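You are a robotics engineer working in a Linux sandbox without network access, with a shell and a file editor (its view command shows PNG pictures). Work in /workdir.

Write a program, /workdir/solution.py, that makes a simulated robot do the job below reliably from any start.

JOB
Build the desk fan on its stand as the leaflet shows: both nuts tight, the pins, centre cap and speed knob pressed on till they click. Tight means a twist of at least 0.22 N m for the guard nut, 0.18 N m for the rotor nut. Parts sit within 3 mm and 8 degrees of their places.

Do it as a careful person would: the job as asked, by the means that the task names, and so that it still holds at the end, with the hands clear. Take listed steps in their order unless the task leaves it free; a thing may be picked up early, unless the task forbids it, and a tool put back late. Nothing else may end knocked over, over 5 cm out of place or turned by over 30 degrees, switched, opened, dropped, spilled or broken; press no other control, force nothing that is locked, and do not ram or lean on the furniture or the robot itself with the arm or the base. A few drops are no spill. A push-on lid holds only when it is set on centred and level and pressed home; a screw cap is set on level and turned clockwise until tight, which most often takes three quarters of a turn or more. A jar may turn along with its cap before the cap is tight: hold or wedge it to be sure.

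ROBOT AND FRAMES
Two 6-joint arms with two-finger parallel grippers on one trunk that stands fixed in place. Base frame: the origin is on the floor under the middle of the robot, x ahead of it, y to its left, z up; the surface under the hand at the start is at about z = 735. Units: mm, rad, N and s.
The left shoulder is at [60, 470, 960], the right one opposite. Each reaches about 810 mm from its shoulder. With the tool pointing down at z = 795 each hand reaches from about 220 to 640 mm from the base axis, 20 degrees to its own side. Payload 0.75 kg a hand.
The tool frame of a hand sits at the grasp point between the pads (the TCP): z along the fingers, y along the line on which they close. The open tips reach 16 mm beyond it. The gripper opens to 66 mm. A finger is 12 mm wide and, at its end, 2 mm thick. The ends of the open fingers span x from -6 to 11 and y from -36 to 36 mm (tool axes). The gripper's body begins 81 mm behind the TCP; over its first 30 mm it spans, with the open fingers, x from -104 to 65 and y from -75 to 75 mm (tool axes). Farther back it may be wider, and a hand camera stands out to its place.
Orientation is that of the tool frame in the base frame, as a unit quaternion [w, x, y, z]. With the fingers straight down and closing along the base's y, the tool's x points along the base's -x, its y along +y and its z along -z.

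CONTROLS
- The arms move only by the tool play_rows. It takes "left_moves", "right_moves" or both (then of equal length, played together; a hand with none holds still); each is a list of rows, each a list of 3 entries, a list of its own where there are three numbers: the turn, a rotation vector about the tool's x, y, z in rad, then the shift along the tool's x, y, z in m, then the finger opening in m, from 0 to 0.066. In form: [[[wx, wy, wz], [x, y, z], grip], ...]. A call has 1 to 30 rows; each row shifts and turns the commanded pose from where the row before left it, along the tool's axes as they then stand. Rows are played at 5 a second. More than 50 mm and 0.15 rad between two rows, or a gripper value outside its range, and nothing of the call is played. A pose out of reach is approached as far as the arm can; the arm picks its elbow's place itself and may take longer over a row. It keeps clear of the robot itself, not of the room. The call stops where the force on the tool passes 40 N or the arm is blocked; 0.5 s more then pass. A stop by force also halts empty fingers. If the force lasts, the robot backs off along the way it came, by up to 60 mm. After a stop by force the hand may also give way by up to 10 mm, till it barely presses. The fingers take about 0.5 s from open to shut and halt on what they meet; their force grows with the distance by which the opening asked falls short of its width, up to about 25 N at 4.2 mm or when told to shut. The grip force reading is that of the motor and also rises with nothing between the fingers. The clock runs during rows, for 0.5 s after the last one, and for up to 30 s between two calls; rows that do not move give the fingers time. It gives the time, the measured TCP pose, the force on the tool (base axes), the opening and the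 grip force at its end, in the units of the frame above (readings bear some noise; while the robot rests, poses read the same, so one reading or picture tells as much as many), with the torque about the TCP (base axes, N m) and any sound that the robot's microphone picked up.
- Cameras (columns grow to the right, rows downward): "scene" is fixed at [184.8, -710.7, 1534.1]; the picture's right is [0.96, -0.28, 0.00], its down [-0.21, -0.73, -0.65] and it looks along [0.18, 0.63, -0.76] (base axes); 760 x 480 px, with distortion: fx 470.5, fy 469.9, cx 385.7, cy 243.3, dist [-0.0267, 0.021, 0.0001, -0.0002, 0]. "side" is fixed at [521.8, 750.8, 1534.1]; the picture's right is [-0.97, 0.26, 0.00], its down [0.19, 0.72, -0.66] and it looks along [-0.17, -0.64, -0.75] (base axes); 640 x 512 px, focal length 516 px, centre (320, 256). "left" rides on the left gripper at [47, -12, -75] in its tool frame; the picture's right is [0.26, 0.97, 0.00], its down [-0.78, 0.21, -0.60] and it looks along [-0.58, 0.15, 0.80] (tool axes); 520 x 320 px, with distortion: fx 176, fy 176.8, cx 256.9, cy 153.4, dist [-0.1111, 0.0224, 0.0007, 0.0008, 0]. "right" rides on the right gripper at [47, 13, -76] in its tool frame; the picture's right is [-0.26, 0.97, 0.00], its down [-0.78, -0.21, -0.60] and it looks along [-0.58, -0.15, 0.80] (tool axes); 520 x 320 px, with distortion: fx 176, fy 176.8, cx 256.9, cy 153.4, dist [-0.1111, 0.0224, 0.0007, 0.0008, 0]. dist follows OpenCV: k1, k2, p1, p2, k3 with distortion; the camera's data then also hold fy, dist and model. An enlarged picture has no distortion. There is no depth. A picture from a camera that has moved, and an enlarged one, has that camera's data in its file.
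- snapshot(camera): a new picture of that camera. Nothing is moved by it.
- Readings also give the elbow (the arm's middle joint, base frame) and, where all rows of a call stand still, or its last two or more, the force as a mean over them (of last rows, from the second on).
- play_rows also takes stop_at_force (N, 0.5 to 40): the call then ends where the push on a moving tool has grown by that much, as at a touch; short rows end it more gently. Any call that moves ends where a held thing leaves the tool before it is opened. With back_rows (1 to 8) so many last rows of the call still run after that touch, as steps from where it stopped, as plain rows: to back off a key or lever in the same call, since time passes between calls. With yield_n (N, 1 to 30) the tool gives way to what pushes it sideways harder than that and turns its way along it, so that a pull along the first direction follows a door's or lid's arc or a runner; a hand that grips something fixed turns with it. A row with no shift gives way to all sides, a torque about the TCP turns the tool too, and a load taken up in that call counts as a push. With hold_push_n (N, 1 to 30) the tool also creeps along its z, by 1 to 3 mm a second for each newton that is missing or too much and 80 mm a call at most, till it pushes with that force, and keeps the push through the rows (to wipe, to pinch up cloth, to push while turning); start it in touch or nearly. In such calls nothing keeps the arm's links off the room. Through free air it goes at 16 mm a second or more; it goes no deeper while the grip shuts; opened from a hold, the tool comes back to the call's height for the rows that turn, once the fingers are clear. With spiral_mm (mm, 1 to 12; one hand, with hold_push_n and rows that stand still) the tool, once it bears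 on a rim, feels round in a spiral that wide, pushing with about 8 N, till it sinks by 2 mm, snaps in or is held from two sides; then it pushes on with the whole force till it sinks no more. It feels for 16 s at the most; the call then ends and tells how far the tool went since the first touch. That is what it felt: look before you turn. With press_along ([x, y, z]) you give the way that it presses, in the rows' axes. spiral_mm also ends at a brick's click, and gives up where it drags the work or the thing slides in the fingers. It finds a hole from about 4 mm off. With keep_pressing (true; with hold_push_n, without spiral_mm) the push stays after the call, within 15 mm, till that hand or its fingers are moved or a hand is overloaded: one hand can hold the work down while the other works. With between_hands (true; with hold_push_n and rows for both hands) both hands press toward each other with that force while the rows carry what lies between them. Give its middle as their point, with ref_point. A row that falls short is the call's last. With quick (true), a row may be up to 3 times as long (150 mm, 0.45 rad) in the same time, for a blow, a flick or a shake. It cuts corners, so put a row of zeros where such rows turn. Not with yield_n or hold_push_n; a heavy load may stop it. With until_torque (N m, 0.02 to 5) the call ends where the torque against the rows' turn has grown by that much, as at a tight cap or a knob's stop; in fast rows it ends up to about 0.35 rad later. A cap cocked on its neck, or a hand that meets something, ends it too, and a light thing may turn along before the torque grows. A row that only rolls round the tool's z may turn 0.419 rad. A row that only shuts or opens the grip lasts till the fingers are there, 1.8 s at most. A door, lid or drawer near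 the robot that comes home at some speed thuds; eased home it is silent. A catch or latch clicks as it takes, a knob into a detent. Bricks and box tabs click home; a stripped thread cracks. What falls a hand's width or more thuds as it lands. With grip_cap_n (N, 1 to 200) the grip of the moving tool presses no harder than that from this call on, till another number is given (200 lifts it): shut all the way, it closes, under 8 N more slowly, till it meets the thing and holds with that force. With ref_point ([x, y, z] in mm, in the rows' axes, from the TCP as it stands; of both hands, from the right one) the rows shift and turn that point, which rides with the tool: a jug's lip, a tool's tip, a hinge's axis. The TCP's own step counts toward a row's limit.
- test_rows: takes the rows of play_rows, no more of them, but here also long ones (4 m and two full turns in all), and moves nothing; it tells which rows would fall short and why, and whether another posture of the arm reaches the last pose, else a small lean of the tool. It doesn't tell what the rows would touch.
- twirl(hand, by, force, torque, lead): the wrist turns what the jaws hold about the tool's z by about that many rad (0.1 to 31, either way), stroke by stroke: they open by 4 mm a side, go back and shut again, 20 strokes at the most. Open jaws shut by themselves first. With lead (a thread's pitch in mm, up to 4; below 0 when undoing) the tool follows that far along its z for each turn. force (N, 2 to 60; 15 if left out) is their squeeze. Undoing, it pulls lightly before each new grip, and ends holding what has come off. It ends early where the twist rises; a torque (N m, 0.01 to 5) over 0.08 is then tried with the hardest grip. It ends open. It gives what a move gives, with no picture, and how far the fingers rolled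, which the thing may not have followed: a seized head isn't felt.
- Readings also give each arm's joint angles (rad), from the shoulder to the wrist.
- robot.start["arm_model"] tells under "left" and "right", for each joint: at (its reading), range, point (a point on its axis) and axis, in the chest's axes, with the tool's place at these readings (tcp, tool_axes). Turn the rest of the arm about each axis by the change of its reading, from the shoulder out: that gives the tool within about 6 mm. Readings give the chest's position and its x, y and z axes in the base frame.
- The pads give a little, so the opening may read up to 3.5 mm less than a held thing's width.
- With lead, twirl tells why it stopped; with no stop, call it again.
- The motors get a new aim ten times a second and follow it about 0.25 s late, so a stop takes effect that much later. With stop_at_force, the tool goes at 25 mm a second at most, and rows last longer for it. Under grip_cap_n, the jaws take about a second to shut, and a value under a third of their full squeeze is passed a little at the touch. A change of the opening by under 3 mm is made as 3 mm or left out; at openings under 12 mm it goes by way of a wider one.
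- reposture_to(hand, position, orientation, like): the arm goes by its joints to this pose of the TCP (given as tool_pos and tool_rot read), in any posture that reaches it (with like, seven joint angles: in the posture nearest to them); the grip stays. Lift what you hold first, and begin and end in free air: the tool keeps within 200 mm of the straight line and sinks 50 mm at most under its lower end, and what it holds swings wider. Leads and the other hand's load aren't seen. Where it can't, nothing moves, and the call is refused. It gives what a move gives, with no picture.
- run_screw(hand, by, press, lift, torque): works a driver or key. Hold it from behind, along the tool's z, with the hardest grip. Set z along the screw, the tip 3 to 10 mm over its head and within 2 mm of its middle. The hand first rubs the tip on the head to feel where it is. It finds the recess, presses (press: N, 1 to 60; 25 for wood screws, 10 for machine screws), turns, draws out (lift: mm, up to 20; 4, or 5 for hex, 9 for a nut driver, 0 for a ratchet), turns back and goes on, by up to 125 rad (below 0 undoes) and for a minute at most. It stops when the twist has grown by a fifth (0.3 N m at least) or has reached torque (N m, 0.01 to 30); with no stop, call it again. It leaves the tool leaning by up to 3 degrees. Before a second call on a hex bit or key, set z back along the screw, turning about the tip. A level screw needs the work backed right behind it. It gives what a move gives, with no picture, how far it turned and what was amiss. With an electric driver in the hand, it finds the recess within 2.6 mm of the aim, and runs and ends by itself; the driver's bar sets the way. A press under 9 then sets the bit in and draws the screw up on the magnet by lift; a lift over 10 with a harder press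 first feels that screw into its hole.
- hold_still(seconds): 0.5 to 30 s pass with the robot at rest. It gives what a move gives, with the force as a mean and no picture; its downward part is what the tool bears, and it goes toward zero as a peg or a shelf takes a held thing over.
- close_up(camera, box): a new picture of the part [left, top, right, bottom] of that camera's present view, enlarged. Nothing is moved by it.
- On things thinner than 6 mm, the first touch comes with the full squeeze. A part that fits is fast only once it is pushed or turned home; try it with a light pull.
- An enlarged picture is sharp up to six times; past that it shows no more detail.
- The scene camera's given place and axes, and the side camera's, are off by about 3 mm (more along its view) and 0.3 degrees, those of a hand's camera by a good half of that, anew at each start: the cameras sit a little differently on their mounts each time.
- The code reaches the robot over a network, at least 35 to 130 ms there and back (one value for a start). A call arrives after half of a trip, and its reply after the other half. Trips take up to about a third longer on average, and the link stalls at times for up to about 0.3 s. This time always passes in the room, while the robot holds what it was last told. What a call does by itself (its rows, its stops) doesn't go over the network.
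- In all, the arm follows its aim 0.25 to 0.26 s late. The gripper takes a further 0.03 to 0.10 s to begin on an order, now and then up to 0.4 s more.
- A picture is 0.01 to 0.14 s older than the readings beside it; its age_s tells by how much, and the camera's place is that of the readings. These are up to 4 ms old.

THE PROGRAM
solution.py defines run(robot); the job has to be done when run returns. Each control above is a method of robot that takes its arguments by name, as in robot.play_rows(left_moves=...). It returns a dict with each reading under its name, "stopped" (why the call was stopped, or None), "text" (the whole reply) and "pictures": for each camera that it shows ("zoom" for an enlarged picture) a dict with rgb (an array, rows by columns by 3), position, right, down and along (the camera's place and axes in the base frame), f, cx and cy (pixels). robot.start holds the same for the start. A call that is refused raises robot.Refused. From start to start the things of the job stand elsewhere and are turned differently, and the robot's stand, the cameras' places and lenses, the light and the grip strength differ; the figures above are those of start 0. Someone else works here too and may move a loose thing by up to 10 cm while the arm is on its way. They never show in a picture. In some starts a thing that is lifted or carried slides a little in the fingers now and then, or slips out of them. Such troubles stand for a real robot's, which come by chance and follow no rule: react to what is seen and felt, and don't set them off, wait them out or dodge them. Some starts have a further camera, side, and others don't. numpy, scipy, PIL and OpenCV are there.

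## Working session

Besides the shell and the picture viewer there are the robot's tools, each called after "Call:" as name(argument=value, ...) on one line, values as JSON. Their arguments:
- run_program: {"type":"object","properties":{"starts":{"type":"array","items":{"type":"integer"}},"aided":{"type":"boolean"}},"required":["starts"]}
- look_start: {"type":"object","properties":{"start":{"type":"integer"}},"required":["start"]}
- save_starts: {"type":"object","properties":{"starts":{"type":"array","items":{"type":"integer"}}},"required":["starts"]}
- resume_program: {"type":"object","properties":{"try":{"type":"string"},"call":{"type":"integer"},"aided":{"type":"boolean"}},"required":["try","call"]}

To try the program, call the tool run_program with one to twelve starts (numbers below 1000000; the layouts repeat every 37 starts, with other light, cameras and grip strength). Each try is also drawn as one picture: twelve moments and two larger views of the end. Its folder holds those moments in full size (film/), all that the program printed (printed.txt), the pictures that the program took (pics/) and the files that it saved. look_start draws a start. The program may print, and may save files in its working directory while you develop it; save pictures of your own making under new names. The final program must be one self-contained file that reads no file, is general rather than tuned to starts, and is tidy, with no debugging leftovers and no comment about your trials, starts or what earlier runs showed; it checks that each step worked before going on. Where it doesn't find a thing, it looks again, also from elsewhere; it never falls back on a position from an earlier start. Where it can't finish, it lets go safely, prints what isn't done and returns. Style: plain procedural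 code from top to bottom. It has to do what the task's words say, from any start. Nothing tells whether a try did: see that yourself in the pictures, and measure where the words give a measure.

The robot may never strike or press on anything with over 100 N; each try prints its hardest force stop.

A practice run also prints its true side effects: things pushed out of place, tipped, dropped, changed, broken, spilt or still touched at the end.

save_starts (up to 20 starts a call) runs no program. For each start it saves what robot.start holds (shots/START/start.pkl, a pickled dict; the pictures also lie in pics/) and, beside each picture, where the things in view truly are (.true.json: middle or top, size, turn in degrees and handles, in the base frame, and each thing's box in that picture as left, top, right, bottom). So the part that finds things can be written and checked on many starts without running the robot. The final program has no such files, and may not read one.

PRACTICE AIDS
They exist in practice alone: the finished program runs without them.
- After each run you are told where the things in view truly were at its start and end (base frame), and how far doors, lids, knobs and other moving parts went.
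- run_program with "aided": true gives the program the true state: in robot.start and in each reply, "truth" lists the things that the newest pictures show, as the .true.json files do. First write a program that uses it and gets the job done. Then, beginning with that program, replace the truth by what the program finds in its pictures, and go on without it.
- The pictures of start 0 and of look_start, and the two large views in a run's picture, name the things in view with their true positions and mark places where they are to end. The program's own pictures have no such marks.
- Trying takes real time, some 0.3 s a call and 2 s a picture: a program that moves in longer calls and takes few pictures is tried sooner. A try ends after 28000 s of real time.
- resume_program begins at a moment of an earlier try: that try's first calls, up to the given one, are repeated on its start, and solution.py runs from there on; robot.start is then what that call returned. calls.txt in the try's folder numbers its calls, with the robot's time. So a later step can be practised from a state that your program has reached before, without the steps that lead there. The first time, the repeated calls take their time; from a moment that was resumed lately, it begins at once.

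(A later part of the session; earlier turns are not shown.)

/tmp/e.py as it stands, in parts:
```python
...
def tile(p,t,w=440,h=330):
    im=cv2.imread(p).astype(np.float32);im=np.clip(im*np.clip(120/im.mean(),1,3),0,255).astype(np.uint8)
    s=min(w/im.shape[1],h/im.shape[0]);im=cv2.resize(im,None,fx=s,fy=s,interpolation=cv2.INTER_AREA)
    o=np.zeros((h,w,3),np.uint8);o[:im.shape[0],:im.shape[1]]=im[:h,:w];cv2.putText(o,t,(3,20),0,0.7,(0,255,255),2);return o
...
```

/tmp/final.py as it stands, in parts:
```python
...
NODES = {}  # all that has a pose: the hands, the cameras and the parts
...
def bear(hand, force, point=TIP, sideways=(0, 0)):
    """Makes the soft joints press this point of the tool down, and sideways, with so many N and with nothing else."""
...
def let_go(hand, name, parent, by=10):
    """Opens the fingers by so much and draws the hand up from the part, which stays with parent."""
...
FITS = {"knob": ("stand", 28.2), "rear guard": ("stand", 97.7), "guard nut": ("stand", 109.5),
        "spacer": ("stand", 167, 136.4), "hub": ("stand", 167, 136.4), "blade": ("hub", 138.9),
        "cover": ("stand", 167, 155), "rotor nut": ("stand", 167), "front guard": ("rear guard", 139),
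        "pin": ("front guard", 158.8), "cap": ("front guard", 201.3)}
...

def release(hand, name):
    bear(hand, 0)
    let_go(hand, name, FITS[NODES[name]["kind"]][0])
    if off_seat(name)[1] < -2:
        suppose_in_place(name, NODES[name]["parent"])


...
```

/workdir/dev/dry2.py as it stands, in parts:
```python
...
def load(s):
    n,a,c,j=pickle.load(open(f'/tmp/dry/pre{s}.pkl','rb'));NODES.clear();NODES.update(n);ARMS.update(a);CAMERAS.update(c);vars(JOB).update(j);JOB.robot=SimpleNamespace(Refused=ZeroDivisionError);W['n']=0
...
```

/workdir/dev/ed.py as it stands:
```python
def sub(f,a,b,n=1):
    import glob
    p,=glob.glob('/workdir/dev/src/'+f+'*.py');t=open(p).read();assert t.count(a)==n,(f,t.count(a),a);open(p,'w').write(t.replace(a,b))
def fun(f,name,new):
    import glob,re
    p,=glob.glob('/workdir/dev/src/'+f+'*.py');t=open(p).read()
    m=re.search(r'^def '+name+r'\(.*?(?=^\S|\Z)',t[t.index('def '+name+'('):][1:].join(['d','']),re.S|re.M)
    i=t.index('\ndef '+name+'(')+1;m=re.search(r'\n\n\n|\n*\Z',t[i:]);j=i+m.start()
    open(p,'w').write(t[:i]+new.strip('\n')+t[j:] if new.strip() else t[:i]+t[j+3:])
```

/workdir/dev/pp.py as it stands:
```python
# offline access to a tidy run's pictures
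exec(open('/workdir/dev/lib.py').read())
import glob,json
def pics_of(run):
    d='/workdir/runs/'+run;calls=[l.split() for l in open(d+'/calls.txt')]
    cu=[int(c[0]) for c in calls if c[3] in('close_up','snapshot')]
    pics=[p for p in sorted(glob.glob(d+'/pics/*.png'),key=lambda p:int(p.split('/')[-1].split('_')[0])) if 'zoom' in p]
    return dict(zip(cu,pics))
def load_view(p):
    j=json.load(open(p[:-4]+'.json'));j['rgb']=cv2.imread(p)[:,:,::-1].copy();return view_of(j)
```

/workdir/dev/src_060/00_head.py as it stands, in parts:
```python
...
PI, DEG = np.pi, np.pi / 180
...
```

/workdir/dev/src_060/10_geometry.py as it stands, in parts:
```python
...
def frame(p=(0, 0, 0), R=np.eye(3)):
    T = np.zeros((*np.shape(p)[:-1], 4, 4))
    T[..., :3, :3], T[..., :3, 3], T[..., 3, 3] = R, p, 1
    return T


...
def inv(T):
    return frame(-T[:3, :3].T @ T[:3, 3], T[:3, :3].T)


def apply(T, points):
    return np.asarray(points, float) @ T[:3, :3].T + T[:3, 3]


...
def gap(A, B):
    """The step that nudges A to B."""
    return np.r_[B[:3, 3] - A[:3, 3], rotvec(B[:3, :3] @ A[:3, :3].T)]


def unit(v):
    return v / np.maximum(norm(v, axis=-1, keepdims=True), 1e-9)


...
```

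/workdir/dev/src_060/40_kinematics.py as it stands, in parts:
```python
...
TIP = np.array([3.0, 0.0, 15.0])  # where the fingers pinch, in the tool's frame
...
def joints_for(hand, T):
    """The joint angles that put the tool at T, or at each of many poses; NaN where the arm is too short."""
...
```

View /workdir/view/a.png

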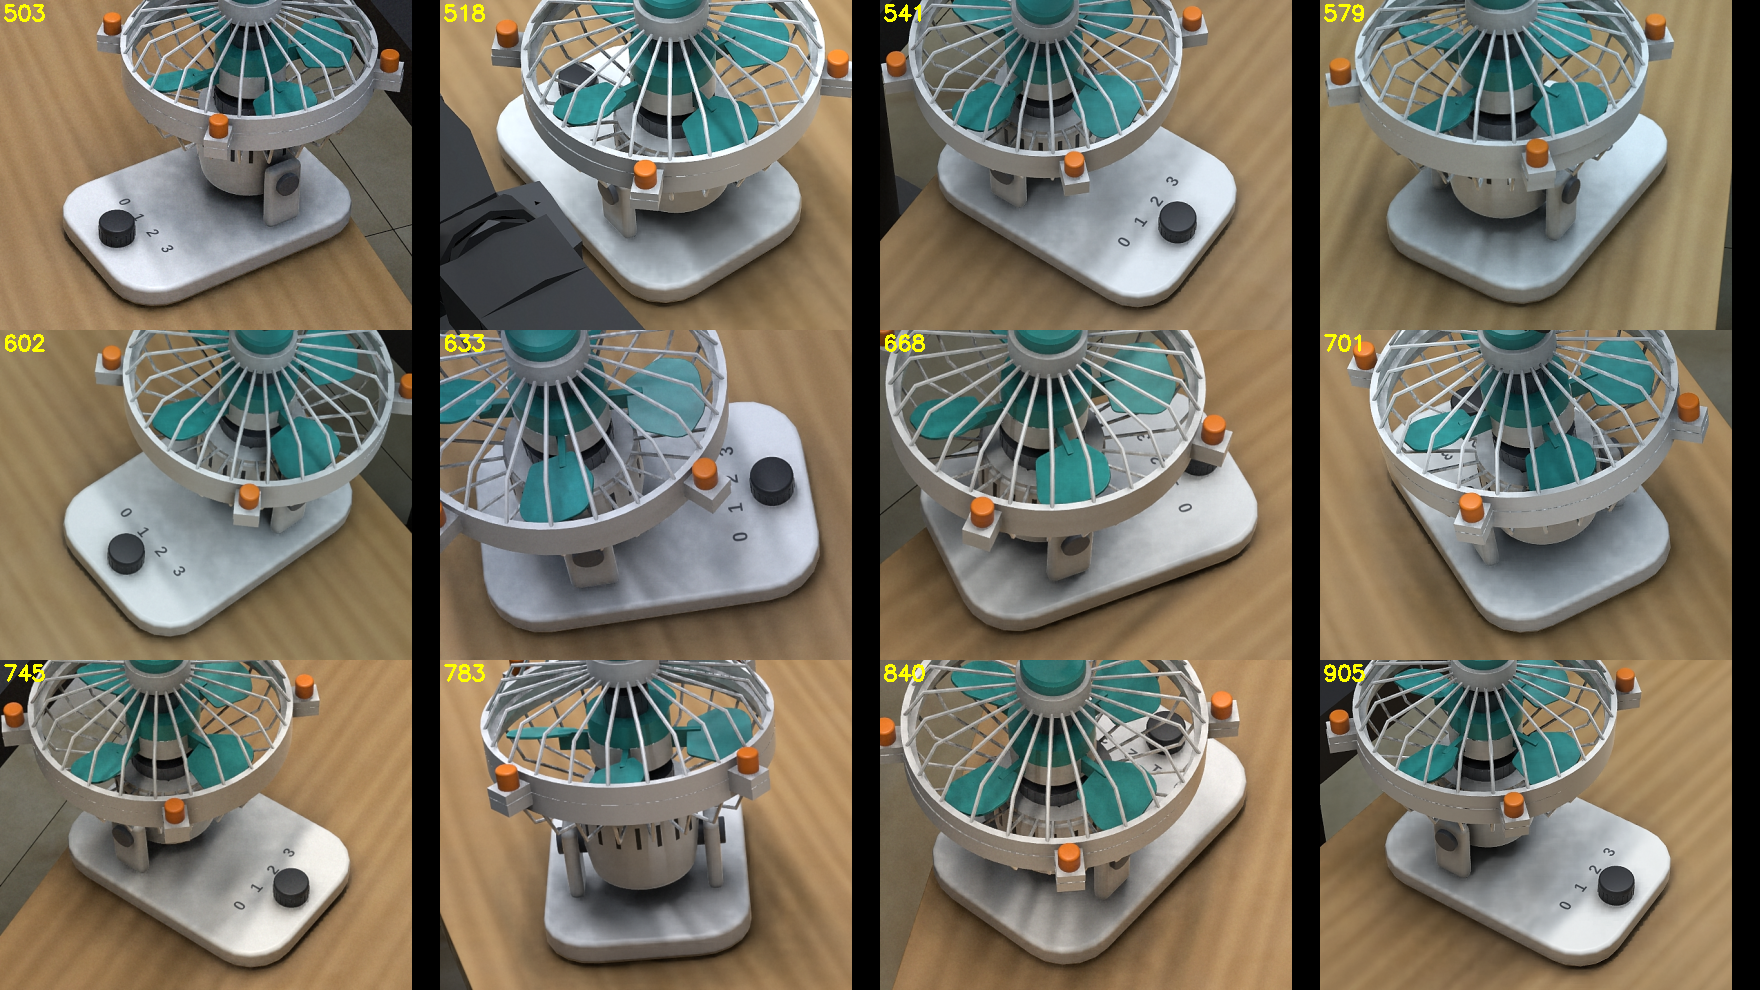

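View /workdir/view/b.png

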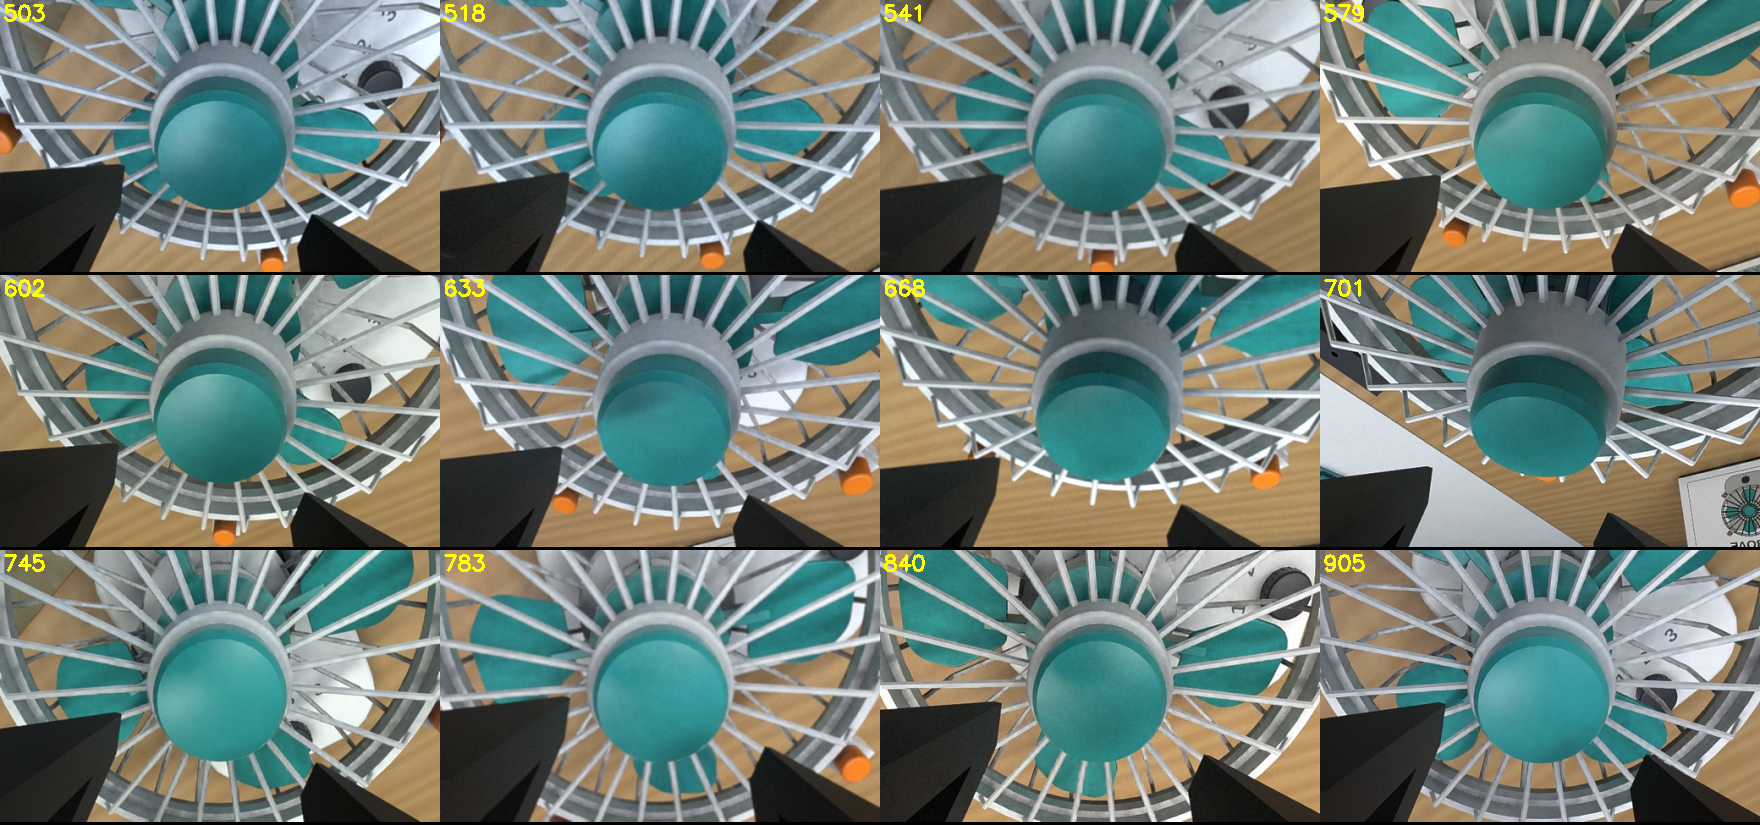

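```bash
cd /workdir && export OMP_NUM_THREADS=1 && cat > /tmp/f.py <<'EOF'
exec(open('/tmp/e.py').read().split('for s in S:')[0])
rows=[]
for s,c in ((503,302),(541,112),(541,1223),(602,272),(633,619),(668,529),(701,203),(701,1615),(701,1652)):
    P=pics_of('060_start%d'%s);cs=sorted(P)
    H=[k for k in cs if abs(k-c)<90 and json.load(open(P[k][:-4]+'.json'))['position'][2]<1250]
    pick=[k for k in H if k<c][-4:]+[k for k in H if k>c][:2]
    rows.append(np.hstack([tile(P[k],'%d c%d'%(s,k),310,200) for k in pick]+[np.zeros((200,310*(6-len(pick)),3),np.uint8)]))
cv2.imwrite('view/a.png',np.vstack(rows))
T=[]
for s,c in ((579,255),(783,296)):
    P=pics_of('060_start%d'%s);cs=[k for k in sorted(P) if k<c]
    print(s,[(k,int(json.load(open(P[k][:-4]+'.json'))['position'][2])) for k in cs[-60:]])
EOF
python /tmp/f.py
```

```text
579 [(124, 856), (132, 874), (135, 855), (137, 837), (142, 852), (144, 843), (150, 853), (153, 947), (155, 936), (166, 1440), (167, 1462), (168, 968), (170, 869), (172, 842), (177, 858), (179, 894), (180, 1440), (181, 1462), (182, 894), (183, 1440), (184, 1462), (185, 894), (187, 879), (188, 1440), (189, 1462), (190, 878), (191, 1440), (192, 1462), (193, 878), (195, 861), (196, 861), (206, 850), (207, 850), (214, 1440), (215, 1462), (216, 877), (217, 877), (218, 1440), (219, 1462), (221, 889), (223, 872), (227, 885), (229, 1062), (230, 1440), (231, 1462), (232, 1063), (233, 1440), (234, 1462), (235, 1063), (237, 974), (238, 1440), (239, 1462), (240, 973), (241, 1440), (242, 1462), (243, 973), (245, 962), (246, 962), (250, 953), (251, 953)]
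783 [(165, 1392), (166, 985), (168, 867), (170, 845), (177, 862), (179, 906), (180, 1392), (181, 1392), (182, 906), (183, 1392), (184, 1392), (185, 906), (187, 883), (188, 1392), (189, 1392), (190, 882), (191, 1392), (192, 1392), (193, 882), (195, 869), (196, 869), (207, 855), (208, 855), (217, 1392), (218, 1392), (219, 885), (220, 885), (221, 1392), (222, 1392), (224, 870), (226, 849), (230, 863), (232, 849), (238, 863), (241, 875), (243, 861), (247, 874), (249, 864), (255, 876), (258, 895), (260, 875), (264, 888), (266, 1061), (267, 1392), (268, 1392), (269, 1062), (270, 1392), (271, 1392), (272, 1063), (274, 978), (275, 1392), (276, 1392), (277, 978), (278, 1392), (279, 1392), (280, 977), (282, 967), (283, 966), (291, 956), (292, 956)]
```

View /workdir/view/a.png

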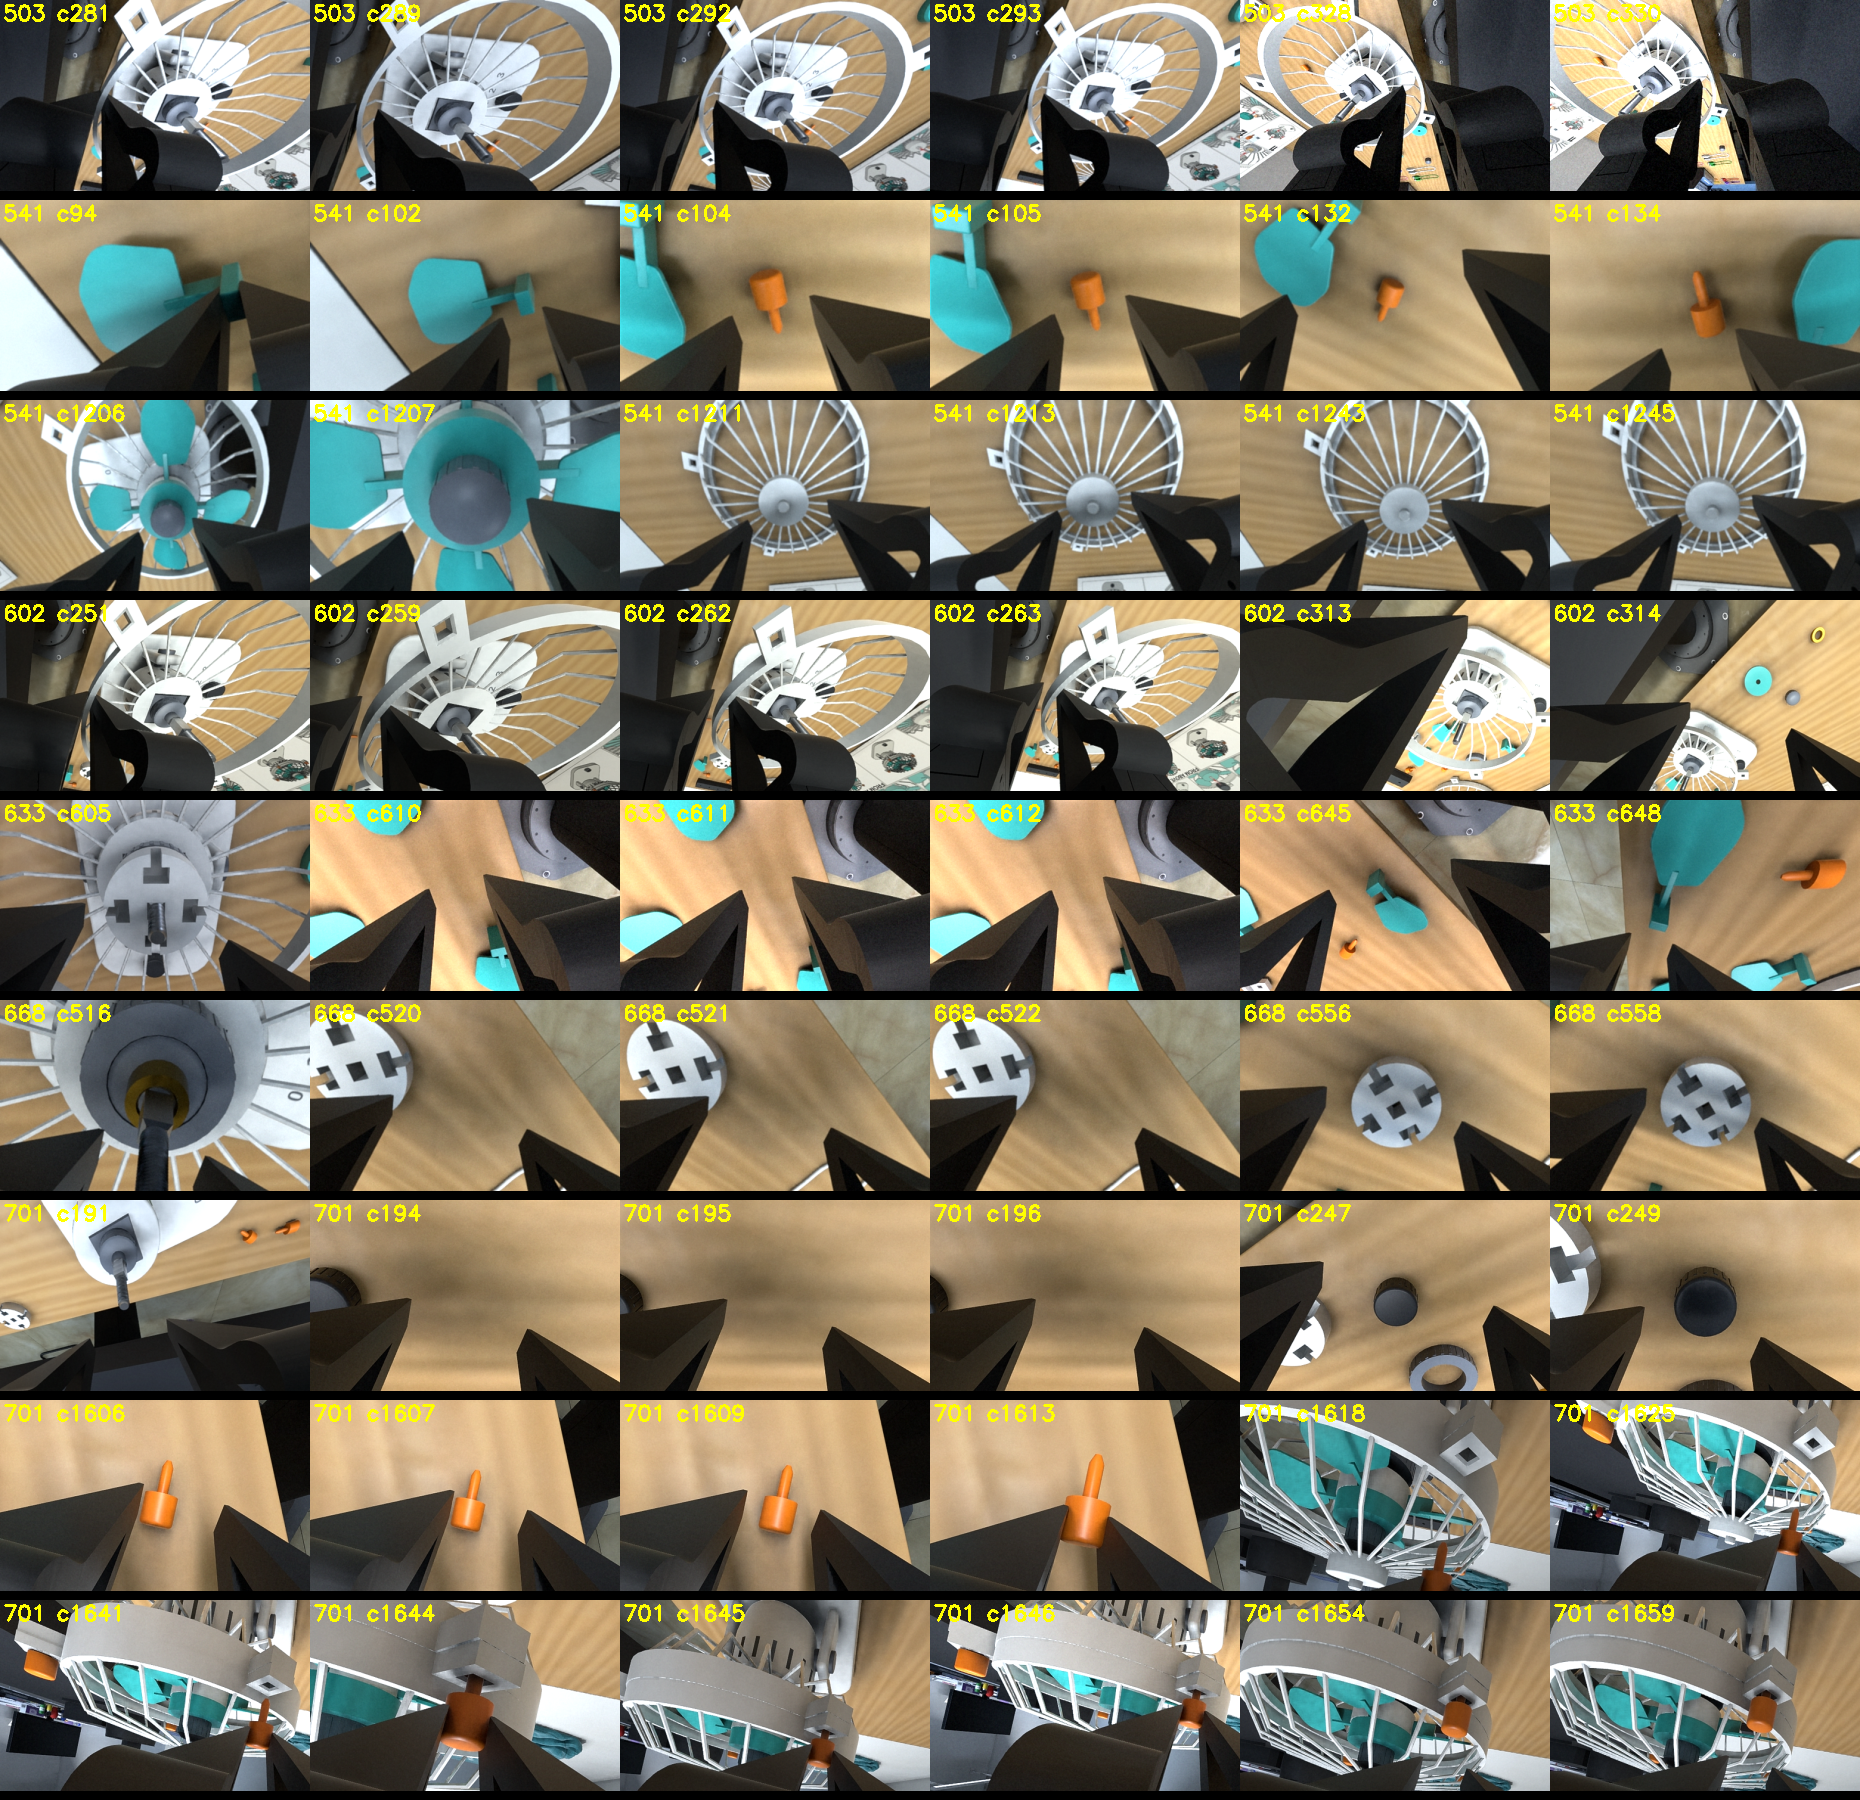

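```bash
cd /workdir && export OMP_NUM_THREADS=1 && cat > /tmp/g.py <<'EOF'
exec(open('/tmp/e.py').read().split('for s in S:')[0])
rows=[]
for row in ([(503,c) for c in (280,289,292,293)],[(602,c) for c in (250,259,262,263)],[(579,217),(579,219),(783,220),(783,222)]):
    T=[]
    for s,c in row:
        P=pics_of('060_start%d'%s);T.append(tile(P[c],'%d c%d'%(s,c),480,300))
    rows.append(np.hstack(T))
cv2.imwrite('view/a.png',np.vstack(rows))
EOF
python /tmp/g.py; sed -n 279,303p runs/060_start503/calls.txt | tr '\n' ';'; echo; sed -n 249,273p runs/060_start602/calls.txt | tr '\n' ';'; echo; grep -h "TROUBLE the rear guard" runs/04[3-9]_*/log.txt runs/05[0-4]_*/log.txt | cut -d' ' -f3- | sed 's/c[0-9]* //' | sort | uniq -c
```

```text
279 311.9 s play_rows;280 312.0 s close_up;281 312.3 s close_up;282 313.8 s play_rows;283 315.0 s play_rows;284 316.4 s play_rows;285 317.8 s play_rows;286 319.0 s play_rows;287 319.1 s close_up;288 319.4 s close_up;289 319.8 s close_up;290 320.1 s close_up;291 320.4 s close_up;292 320.6 s close_up;293 320.9 s close_up;294 321.1 s close_up;295 321.4 s close_up;296 322.8 s play_rows;297 324.2 s play_rows;298 325.6 s play_rows;299 326.6 s play_rows;300 328.0 s play_rows;301 332.3 s play_rows;302 332.5 s close_up;303 332.7 s close_up;
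249 266.4 s play_rows;250 266.5 s close_up;251 266.7 s close_up;252 268.2 s play_rows;253 269.4 s play_rows;254 270.6 s play_rows;255 272.0 s play_rows;256 273.2 s play_rows;257 273.3 s close_up;258 273.6 s close_up;259 274.0 s close_up;260 274.3 s close_up;261 274.6 s close_up;262 274.9 s close_up;263 275.1 s close_up;264 275.4 s close_up;265 275.7 s close_up;266 277.0 s play_rows;267 278.4 s play_rows;268 279.9 s play_rows;269 280.9 s play_rows;270 282.3 s play_rows;271 284.9 s play_rows;272 285.0 s close_up;273 285.3 s close_up;
      1 TROUBLE the rear guard does not sit right
```

View /workdir/view/a.png

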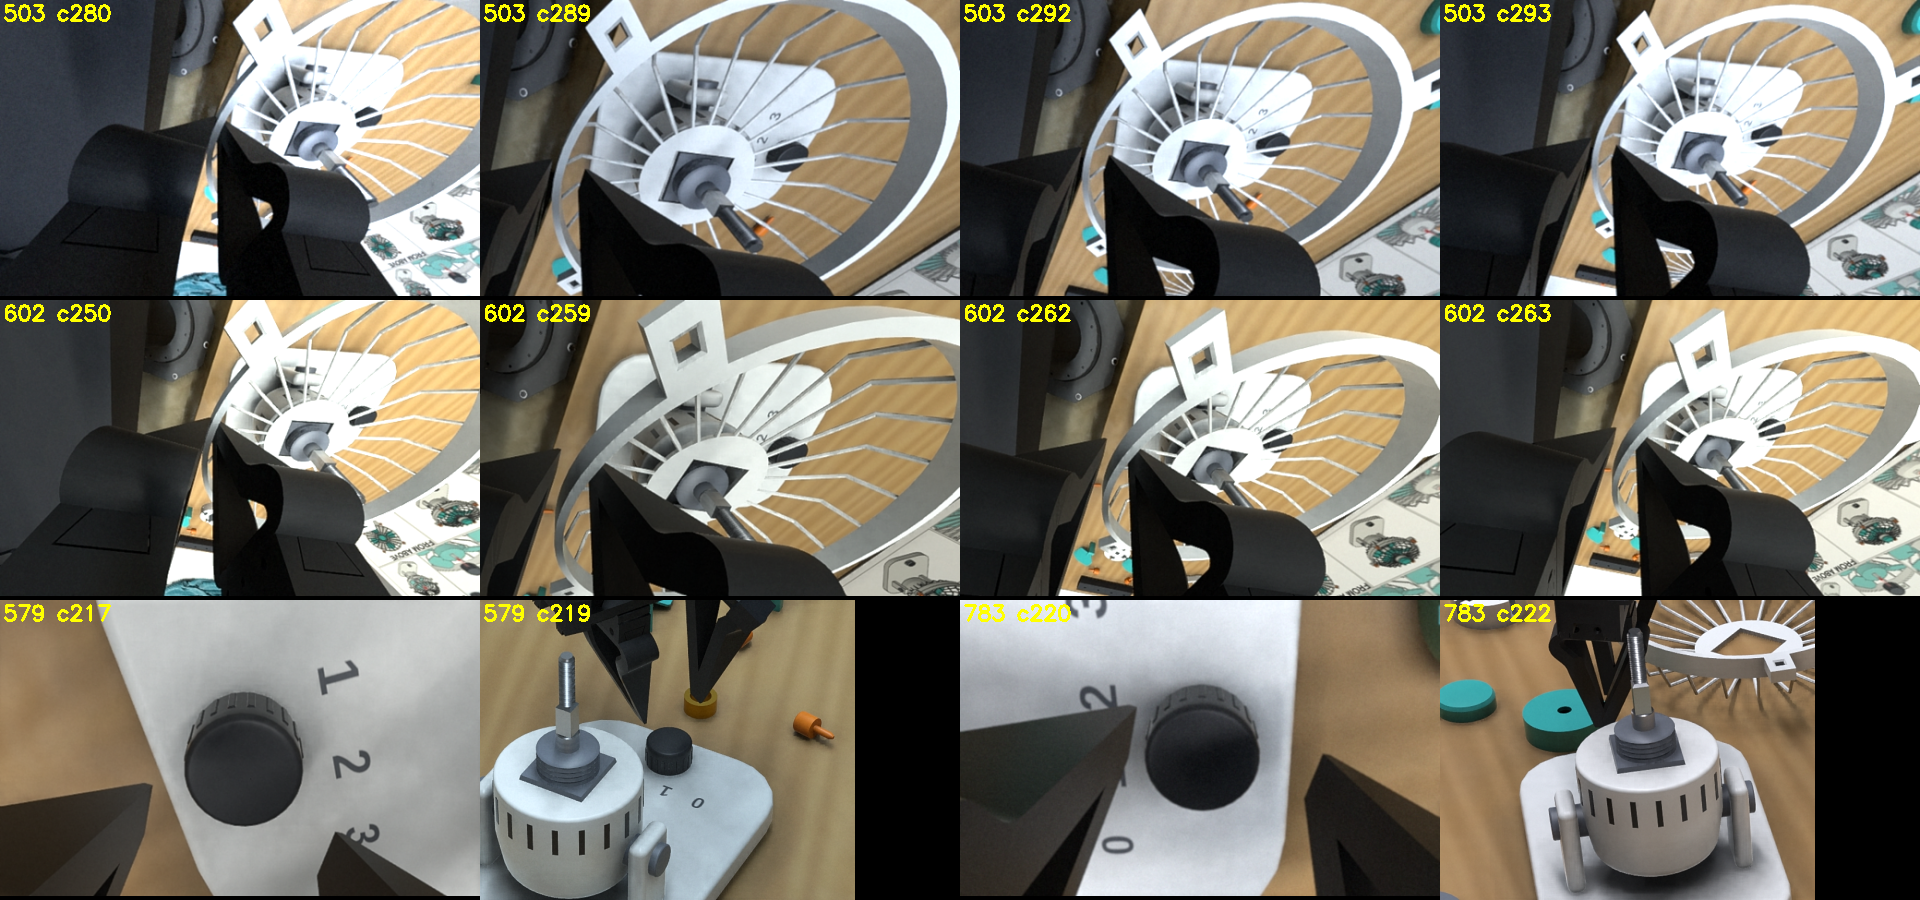

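```bash
cd /workdir && export OMP_NUM_THREADS=1 && cat > /tmp/h.py <<'EOF'
exec(open('/tmp/e.py').read().split('for s in S:')[0])
M={h:frame((47,y,-75),np.array([r,d,a]).T) for h,y,r,d,a in (('left',-12,[0.26,0.97,0],[-0.78,0.21,-0.6],[-0.58,0.15,0.8]),)}
rows=[]
for s,cs,fx in ((503,(271,272,273,274,275,280,281,289),(287,288,290,291)),(602,(244,245,246,250,251,259),(257,258,260,261)),(579,(246,251,257),()),(783,(283,292,298),())):
    P=pics_of('060_start%d'%s)
    for c in cs:
        if c in P:
            v=load_view(P[c]);print(s,c,v['pose'][:3,3])
    if fx: rows.append(np.hstack([tile(P[c],'%d c%d'%(s,c),480,380) for c in fx]))
cv2.imwrite('view/a.png',np.vstack(rows))
EOF
python /tmp/h.py; grep -l "TROUBLE the rear guard" runs/04[3-9]_*/log.txt runs/05[0-4]_*/log.txt; grep -n "def rear_guard" -A22 dev/src/25_parts.py; grep -n "def add_cage\|def guard" -A22 dev/src/25_parts.py
```

```text
503 271 [220.3   4.1 967.2]
503 272 [220.3   4.1 967.2]
503 280 [216.    3.9 955.4]
503 281 [216.    3.9 955.4]
503 289 [218.    7.4 992.1]
602 250 [232.7  12.1 961.2]
602 251 [232.7  12.1 961.2]
602 259 [236.   18.3 989.4]
579 246 [401.7 199.4 962.3]
579 251 [402.4 200.3 953.3]
579 257 [402.8 199.9 988.2]
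783 283 [388.9 227.7 966.9]
783 292 [390.  226.9 956.6]
783 298 [390.7 227.3 991.9]
runs/047_start77/log.txt
37:def rear_guard_shape():
38-    shape = new_shape()
39-    add_disc(shape, 30.5, 44.5, 91.05, 86.9)
40-    add_tube(shape, (0, 0, 0), (0, 0, 3.5), 36.05, bore=23)
41-    add_loop(shape, circle(36.05, 3.5))
42-    add_loop(shape, rectangle(-18.5, 18.5, -18.5, 18.5, 3.5), 3)
43-    return guard_shape(shape, ((36, 2.55), (77.8, 9.55), (88.4, 30.5)), 36.5, 44.5)
44-
45-
46-def front_guard_shape():
47-    shape = new_shape()
48-    add_disc(shape, 5, 17, 91.05, 86.9)
49-    add_disc(shape, 0.2, 5, 86, 83.4, rims=(0.5, 0), weight=0.5)
50-    add_loop(shape, circle(83.4, 5, 96), 0.5)
51-    add_disc(shape, 44.7, 60.5, 21.9, rims=(0.5, 1), weight=2)
52-    add_disc(shape, 60.5, 66.7, 4.85, weight=2)
53-    return guard_shape(shape, ((21.9, 47.9), (75.6, 38.2), (88.4, 17)), 5, 11)
54-
55-
56-def round_shape(r, height, bore=0.0, shoulder=1.0):
57-    shape = new_shape()
58-    add_disc(shape, 0, height, r, bore, rims=(1, shoulder))
59-    return shape
23:def guard_shape(centre, wire, lug_foot, lug_top):
24-    """The centre piece with 24 wires, each bent once, and four lugs."""
25-    spoke, lug = new_shape(), new_shape()
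26-    for a, b in zip(wire, wire[1:]):
27-        add_tube(spoke, (a[0], 0, a[1]), (b[0], 0, b[1]), 1.06, weight=0.3)
28-    add_block(lug, rectangle(91, 109.55, -8.1, 8.1, lug_foot), (0, 0, lug_top - lug_foot - 1), (0, 0, 0))
29-    foot, top = (rectangle(91, 109.55, -8.1, 8.1, z) for z in (lug_foot, lug_top))
30-    add_edges(lug, np.r_[foot[:3], top[:3], foot[1:3]], np.r_[foot[1:], top[1:], top[1:3]], 3)
31-    for half, z in ((3.8, lug_top), (2.82, lug_top - 1)):
32-        add_loop(lug, rectangle(100 - half, 100 + half, -half, half, z), 2)
33-    return joined((centre, np.eye(4)), (repeated(spoke, 24, 7.5 * DEG), np.eye(4)),
34-                  (repeated(lug, 4, PI / 4), np.eye(4)))
35-
36-
37-def rear_guard_shape():
38-    shape = new_shape()
39-    add_disc(shape, 30.5, 44.5, 91.05, 86.9)
40-    add_tube(shape, (0, 0, 0), (0, 0, 3.5), 36.05, bore=23)
41-    add_loop(shape, circle(36.05, 3.5))
42-    add_loop(shape, rectangle(-18.5, 18.5, -18.5, 18.5, 3.5), 3)
43-    return guard_shape(shape, ((36, 2.55), (77.8, 9.55), (88.4, 30.5)), 36.5, 44.5)
44-
45-
```

View /workdir/view/a.png

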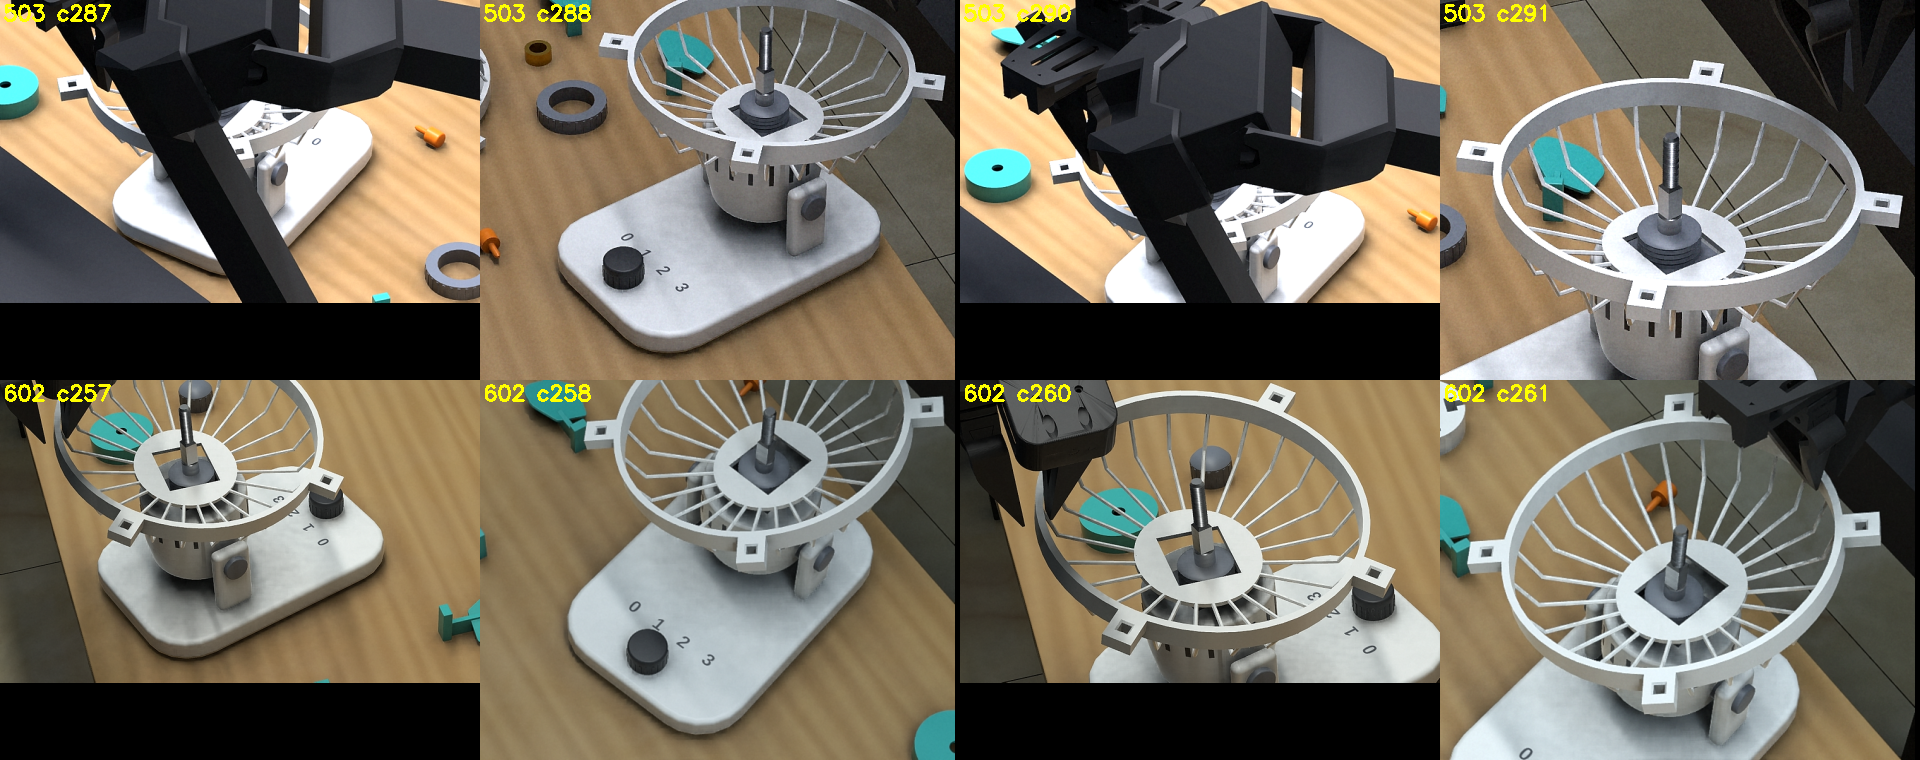

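```bash
cd /workdir && export OMP_NUM_THREADS=1 && cat > /tmp/i.py <<'EOF'
exec(open('/tmp/e.py').read().split('for s in S:')[0])
def mount(y,s):
    R=np.array([[0.26*s,0.97,0],[-0.78,0.21*s,-0.6],[-0.58,0.15*s,0.8]]).T;u,_,v=np.linalg.svd(R);return frame((47,y,-75),u@v)
M={'left':mount(-12,1),'right':mount(13,-1)}
for s,c0,ctr in ((503,287,(314,-41)),(602,257,(330,-6)),(579,255,(396,123)),(783,296,(377,146)),(518,225,(312,-4)),(541,279,(310,-54)),(745,225,(316,25)),(905,251,(298,18)),(840,250,(374,123)),(633,236,(392,118))):
    P=pics_of('060_start%d'%s);H=[k for k in sorted(P) if abs(k-c0)<40 and json.load(open(P[k][:-4]+'.json'))['position'][2]<1250]
    cs=[[k for k in H if k<c0][-3],[k for k in H if k<c0][-1],[k for k in H if k>c0][0]]
    Ts=[load_view(P[c])['pose']@inv(M['left']) for c in cs];tips=[apply(T,TIP) for T in Ts]
    out=unit(np.r_[tips[1][:2]-ctr,0]);B=np.array([out,np.cross((0,0,1),out),(0,0,1)])
    print(s,tips[1].round(),'down',B@(tips[1]-tips[0]),'up',B@(tips[2]-tips[1]),'turn',(gap(Ts[1],Ts[2])[3:]/DEG).round(1),'q',joints_for('left',Ts[1]))
EOF
python /tmp/i.py
```

```text
503 [233. -35. 864.] down [  4.15   0.76 -11.67] up [ 1.73 -2.93 36.31] turn [-0.2  2.  -0.4] q [ 1.24  0.76  1.01  0.    1.41 -0.18]
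602 [253. -29. 871.] down [-0.59 -2.79 -9.55] up [-3.36 -7.4  26.94] turn [1.1 1.5 0.4] q [ 1.23  0.73  1.04 -0.06  1.38 -0.25]
579 [449. 188. 865.] down [ 1.01 -1.54 -8.26] up [ 0.4  -1.12 35.29] turn [ 0.  -0.5 -0.1] q [ 0.64  0.52  1.43 -0.05  1.17  0.08]
783 [435. 222. 866.] down [ -0.28  -1.86 -10.17] up [ 0.44 -1.05 35.54] turn [-0.3 -0.3 -0.3] q [0.58 0.43 1.57 0.01 1.14 0.21]
518 [234. -28. 869.] down [  2.25   0.6  -10.03] up [ 0.29  0.06 37.19] turn [-0.4 -0.1 -0.1] q [ 1.22  0.72  1.06  0.04  1.39 -0.07]
541 [341.  26. 864.] down [  1.47   0.37 -10.67] up [ 0.16  0.08 37.  ] turn [-0.2  0.   0. ] q [ 1.02  0.65  1.2  -0.05  1.24  0.75]
745 [354. 100. 865.] down [ -0.36  -0.82 -10.27] up [ 0.23 -0.18 35.42] turn [-0.3 -0.2  0. ] q [ 0.91  0.49  1.48 -0.03  1.15  0.59]
905 [220. -10. 865.] down [  2.36  -1.13 -10.12] up [ 0.54 -3.09 35.31] turn [ 0.4  0.3 -0.2] q [ 1.25  0.64  1.21  0.    1.32 -0.17]
840 [437. 201. 866.] down [ 1.55 -2.18 -7.49] up [-0.15 -0.2  36.52] turn [ 0.1 -0.6  0.3] q [0.62 0.48 1.5  0.   1.17 0.05]
633 [436. 201. 866.] down [-2.19  1.48 -9.56] up [-0.11  0.5  35.51] turn [-0.2  0.1  0.1] q [ 0.62  0.47  1.51 -0.01  1.16  0.2 ]
```

```bash
cd /workdir && export OMP_NUM_THREADS=1 && python - <<'EOF'
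import sys;sys.path.insert(0,'/workdir/dev')
from ed import *
sub('80','''def release(hand, name):
    bear(hand, 0)
    let_go(hand, name, FITS[NODES[name]["kind"]][0])
''','''def release(hand, name):
    """Leaves the part on the fan. The fingers open wide at the rear guard, so as not to draw its rim up with them."""
    bear(hand, 0)
    let_go(hand, name, FITS[NODES[name]["kind"]][0], 24 if name == "rear guard" else 10)
''')
EOF
python dev/final.py && cp -r dev/src dev/src_061 && cp solution.py dev/solution_061.py && diff dev/solution_060.py solution.py; head -40 solution.py; grep -n -i "trial\|debug\|earlier\|practice\|start [0-9]\|open(\|pickle\|truth" solution.py
```

```text
unused ['run']
2509 lines
2169a2170
>     """Leaves the part on the fan. The fingers open wide at the rear guard, so as not to draw its rim up with them."""
2171c2172
<     let_go(hand, name, FITS[NODES[name]["kind"]][0])
---
>     let_go(hand, name, FITS[NODES[name]["kind"]][0], 24 if name == "rear guard" else 10)
"""Builds the desk fan as its leaflet shows."""
import itertools
from types import SimpleNamespace

import cv2
import numpy as np
from numpy.linalg import norm
from scipy.linalg import block_diag
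from scipy.spatial import ConvexHull
from scipy.spatial.transform import Rotation

PI, DEG = np.pi, np.pi / 180
EDGE_NOISE = 1.0  # px
JOB = SimpleNamespace(robot=None, cov=np.zeros((0, 0)), table=735.0, edge=150.0, ground=None, walls=[], planned=[],
                      clicks=0, tried=[], mirages=[], brought=None)
ARMS = {}  # each hand's readings and what it was last told
CAMERAS = {}  # each camera's whole view
NODES = {}  # all that has a pose: the hands, the cameras and the parts


class Trouble(Exception):
    """A step did not go as planned."""


# ---------------------------------------------------------------- poses (4 x 4, mm)

def rot(vector):
    return cv2.Rodrigues(np.array(vector, float))[0]


def rotvec(R):
    return Rotation.from_matrix(R[:3, :3]).as_rotvec()


def frame(p=(0, 0, 0), R=np.eye(3)):
    T = np.zeros((*np.shape(p)[:-1], 4, 4))
    T[..., :3, :3], T[..., :3, 3], T[..., 3, 3] = R, p, 1
    return T


1110:def trial_poses(kind):
1141:    for X in trial_poses(kind):
1578:    fits += [fit(shape, moved(Y, middle), cov, [view], screen) for Y in trial_poses(NODES[name]["kind"])]
```

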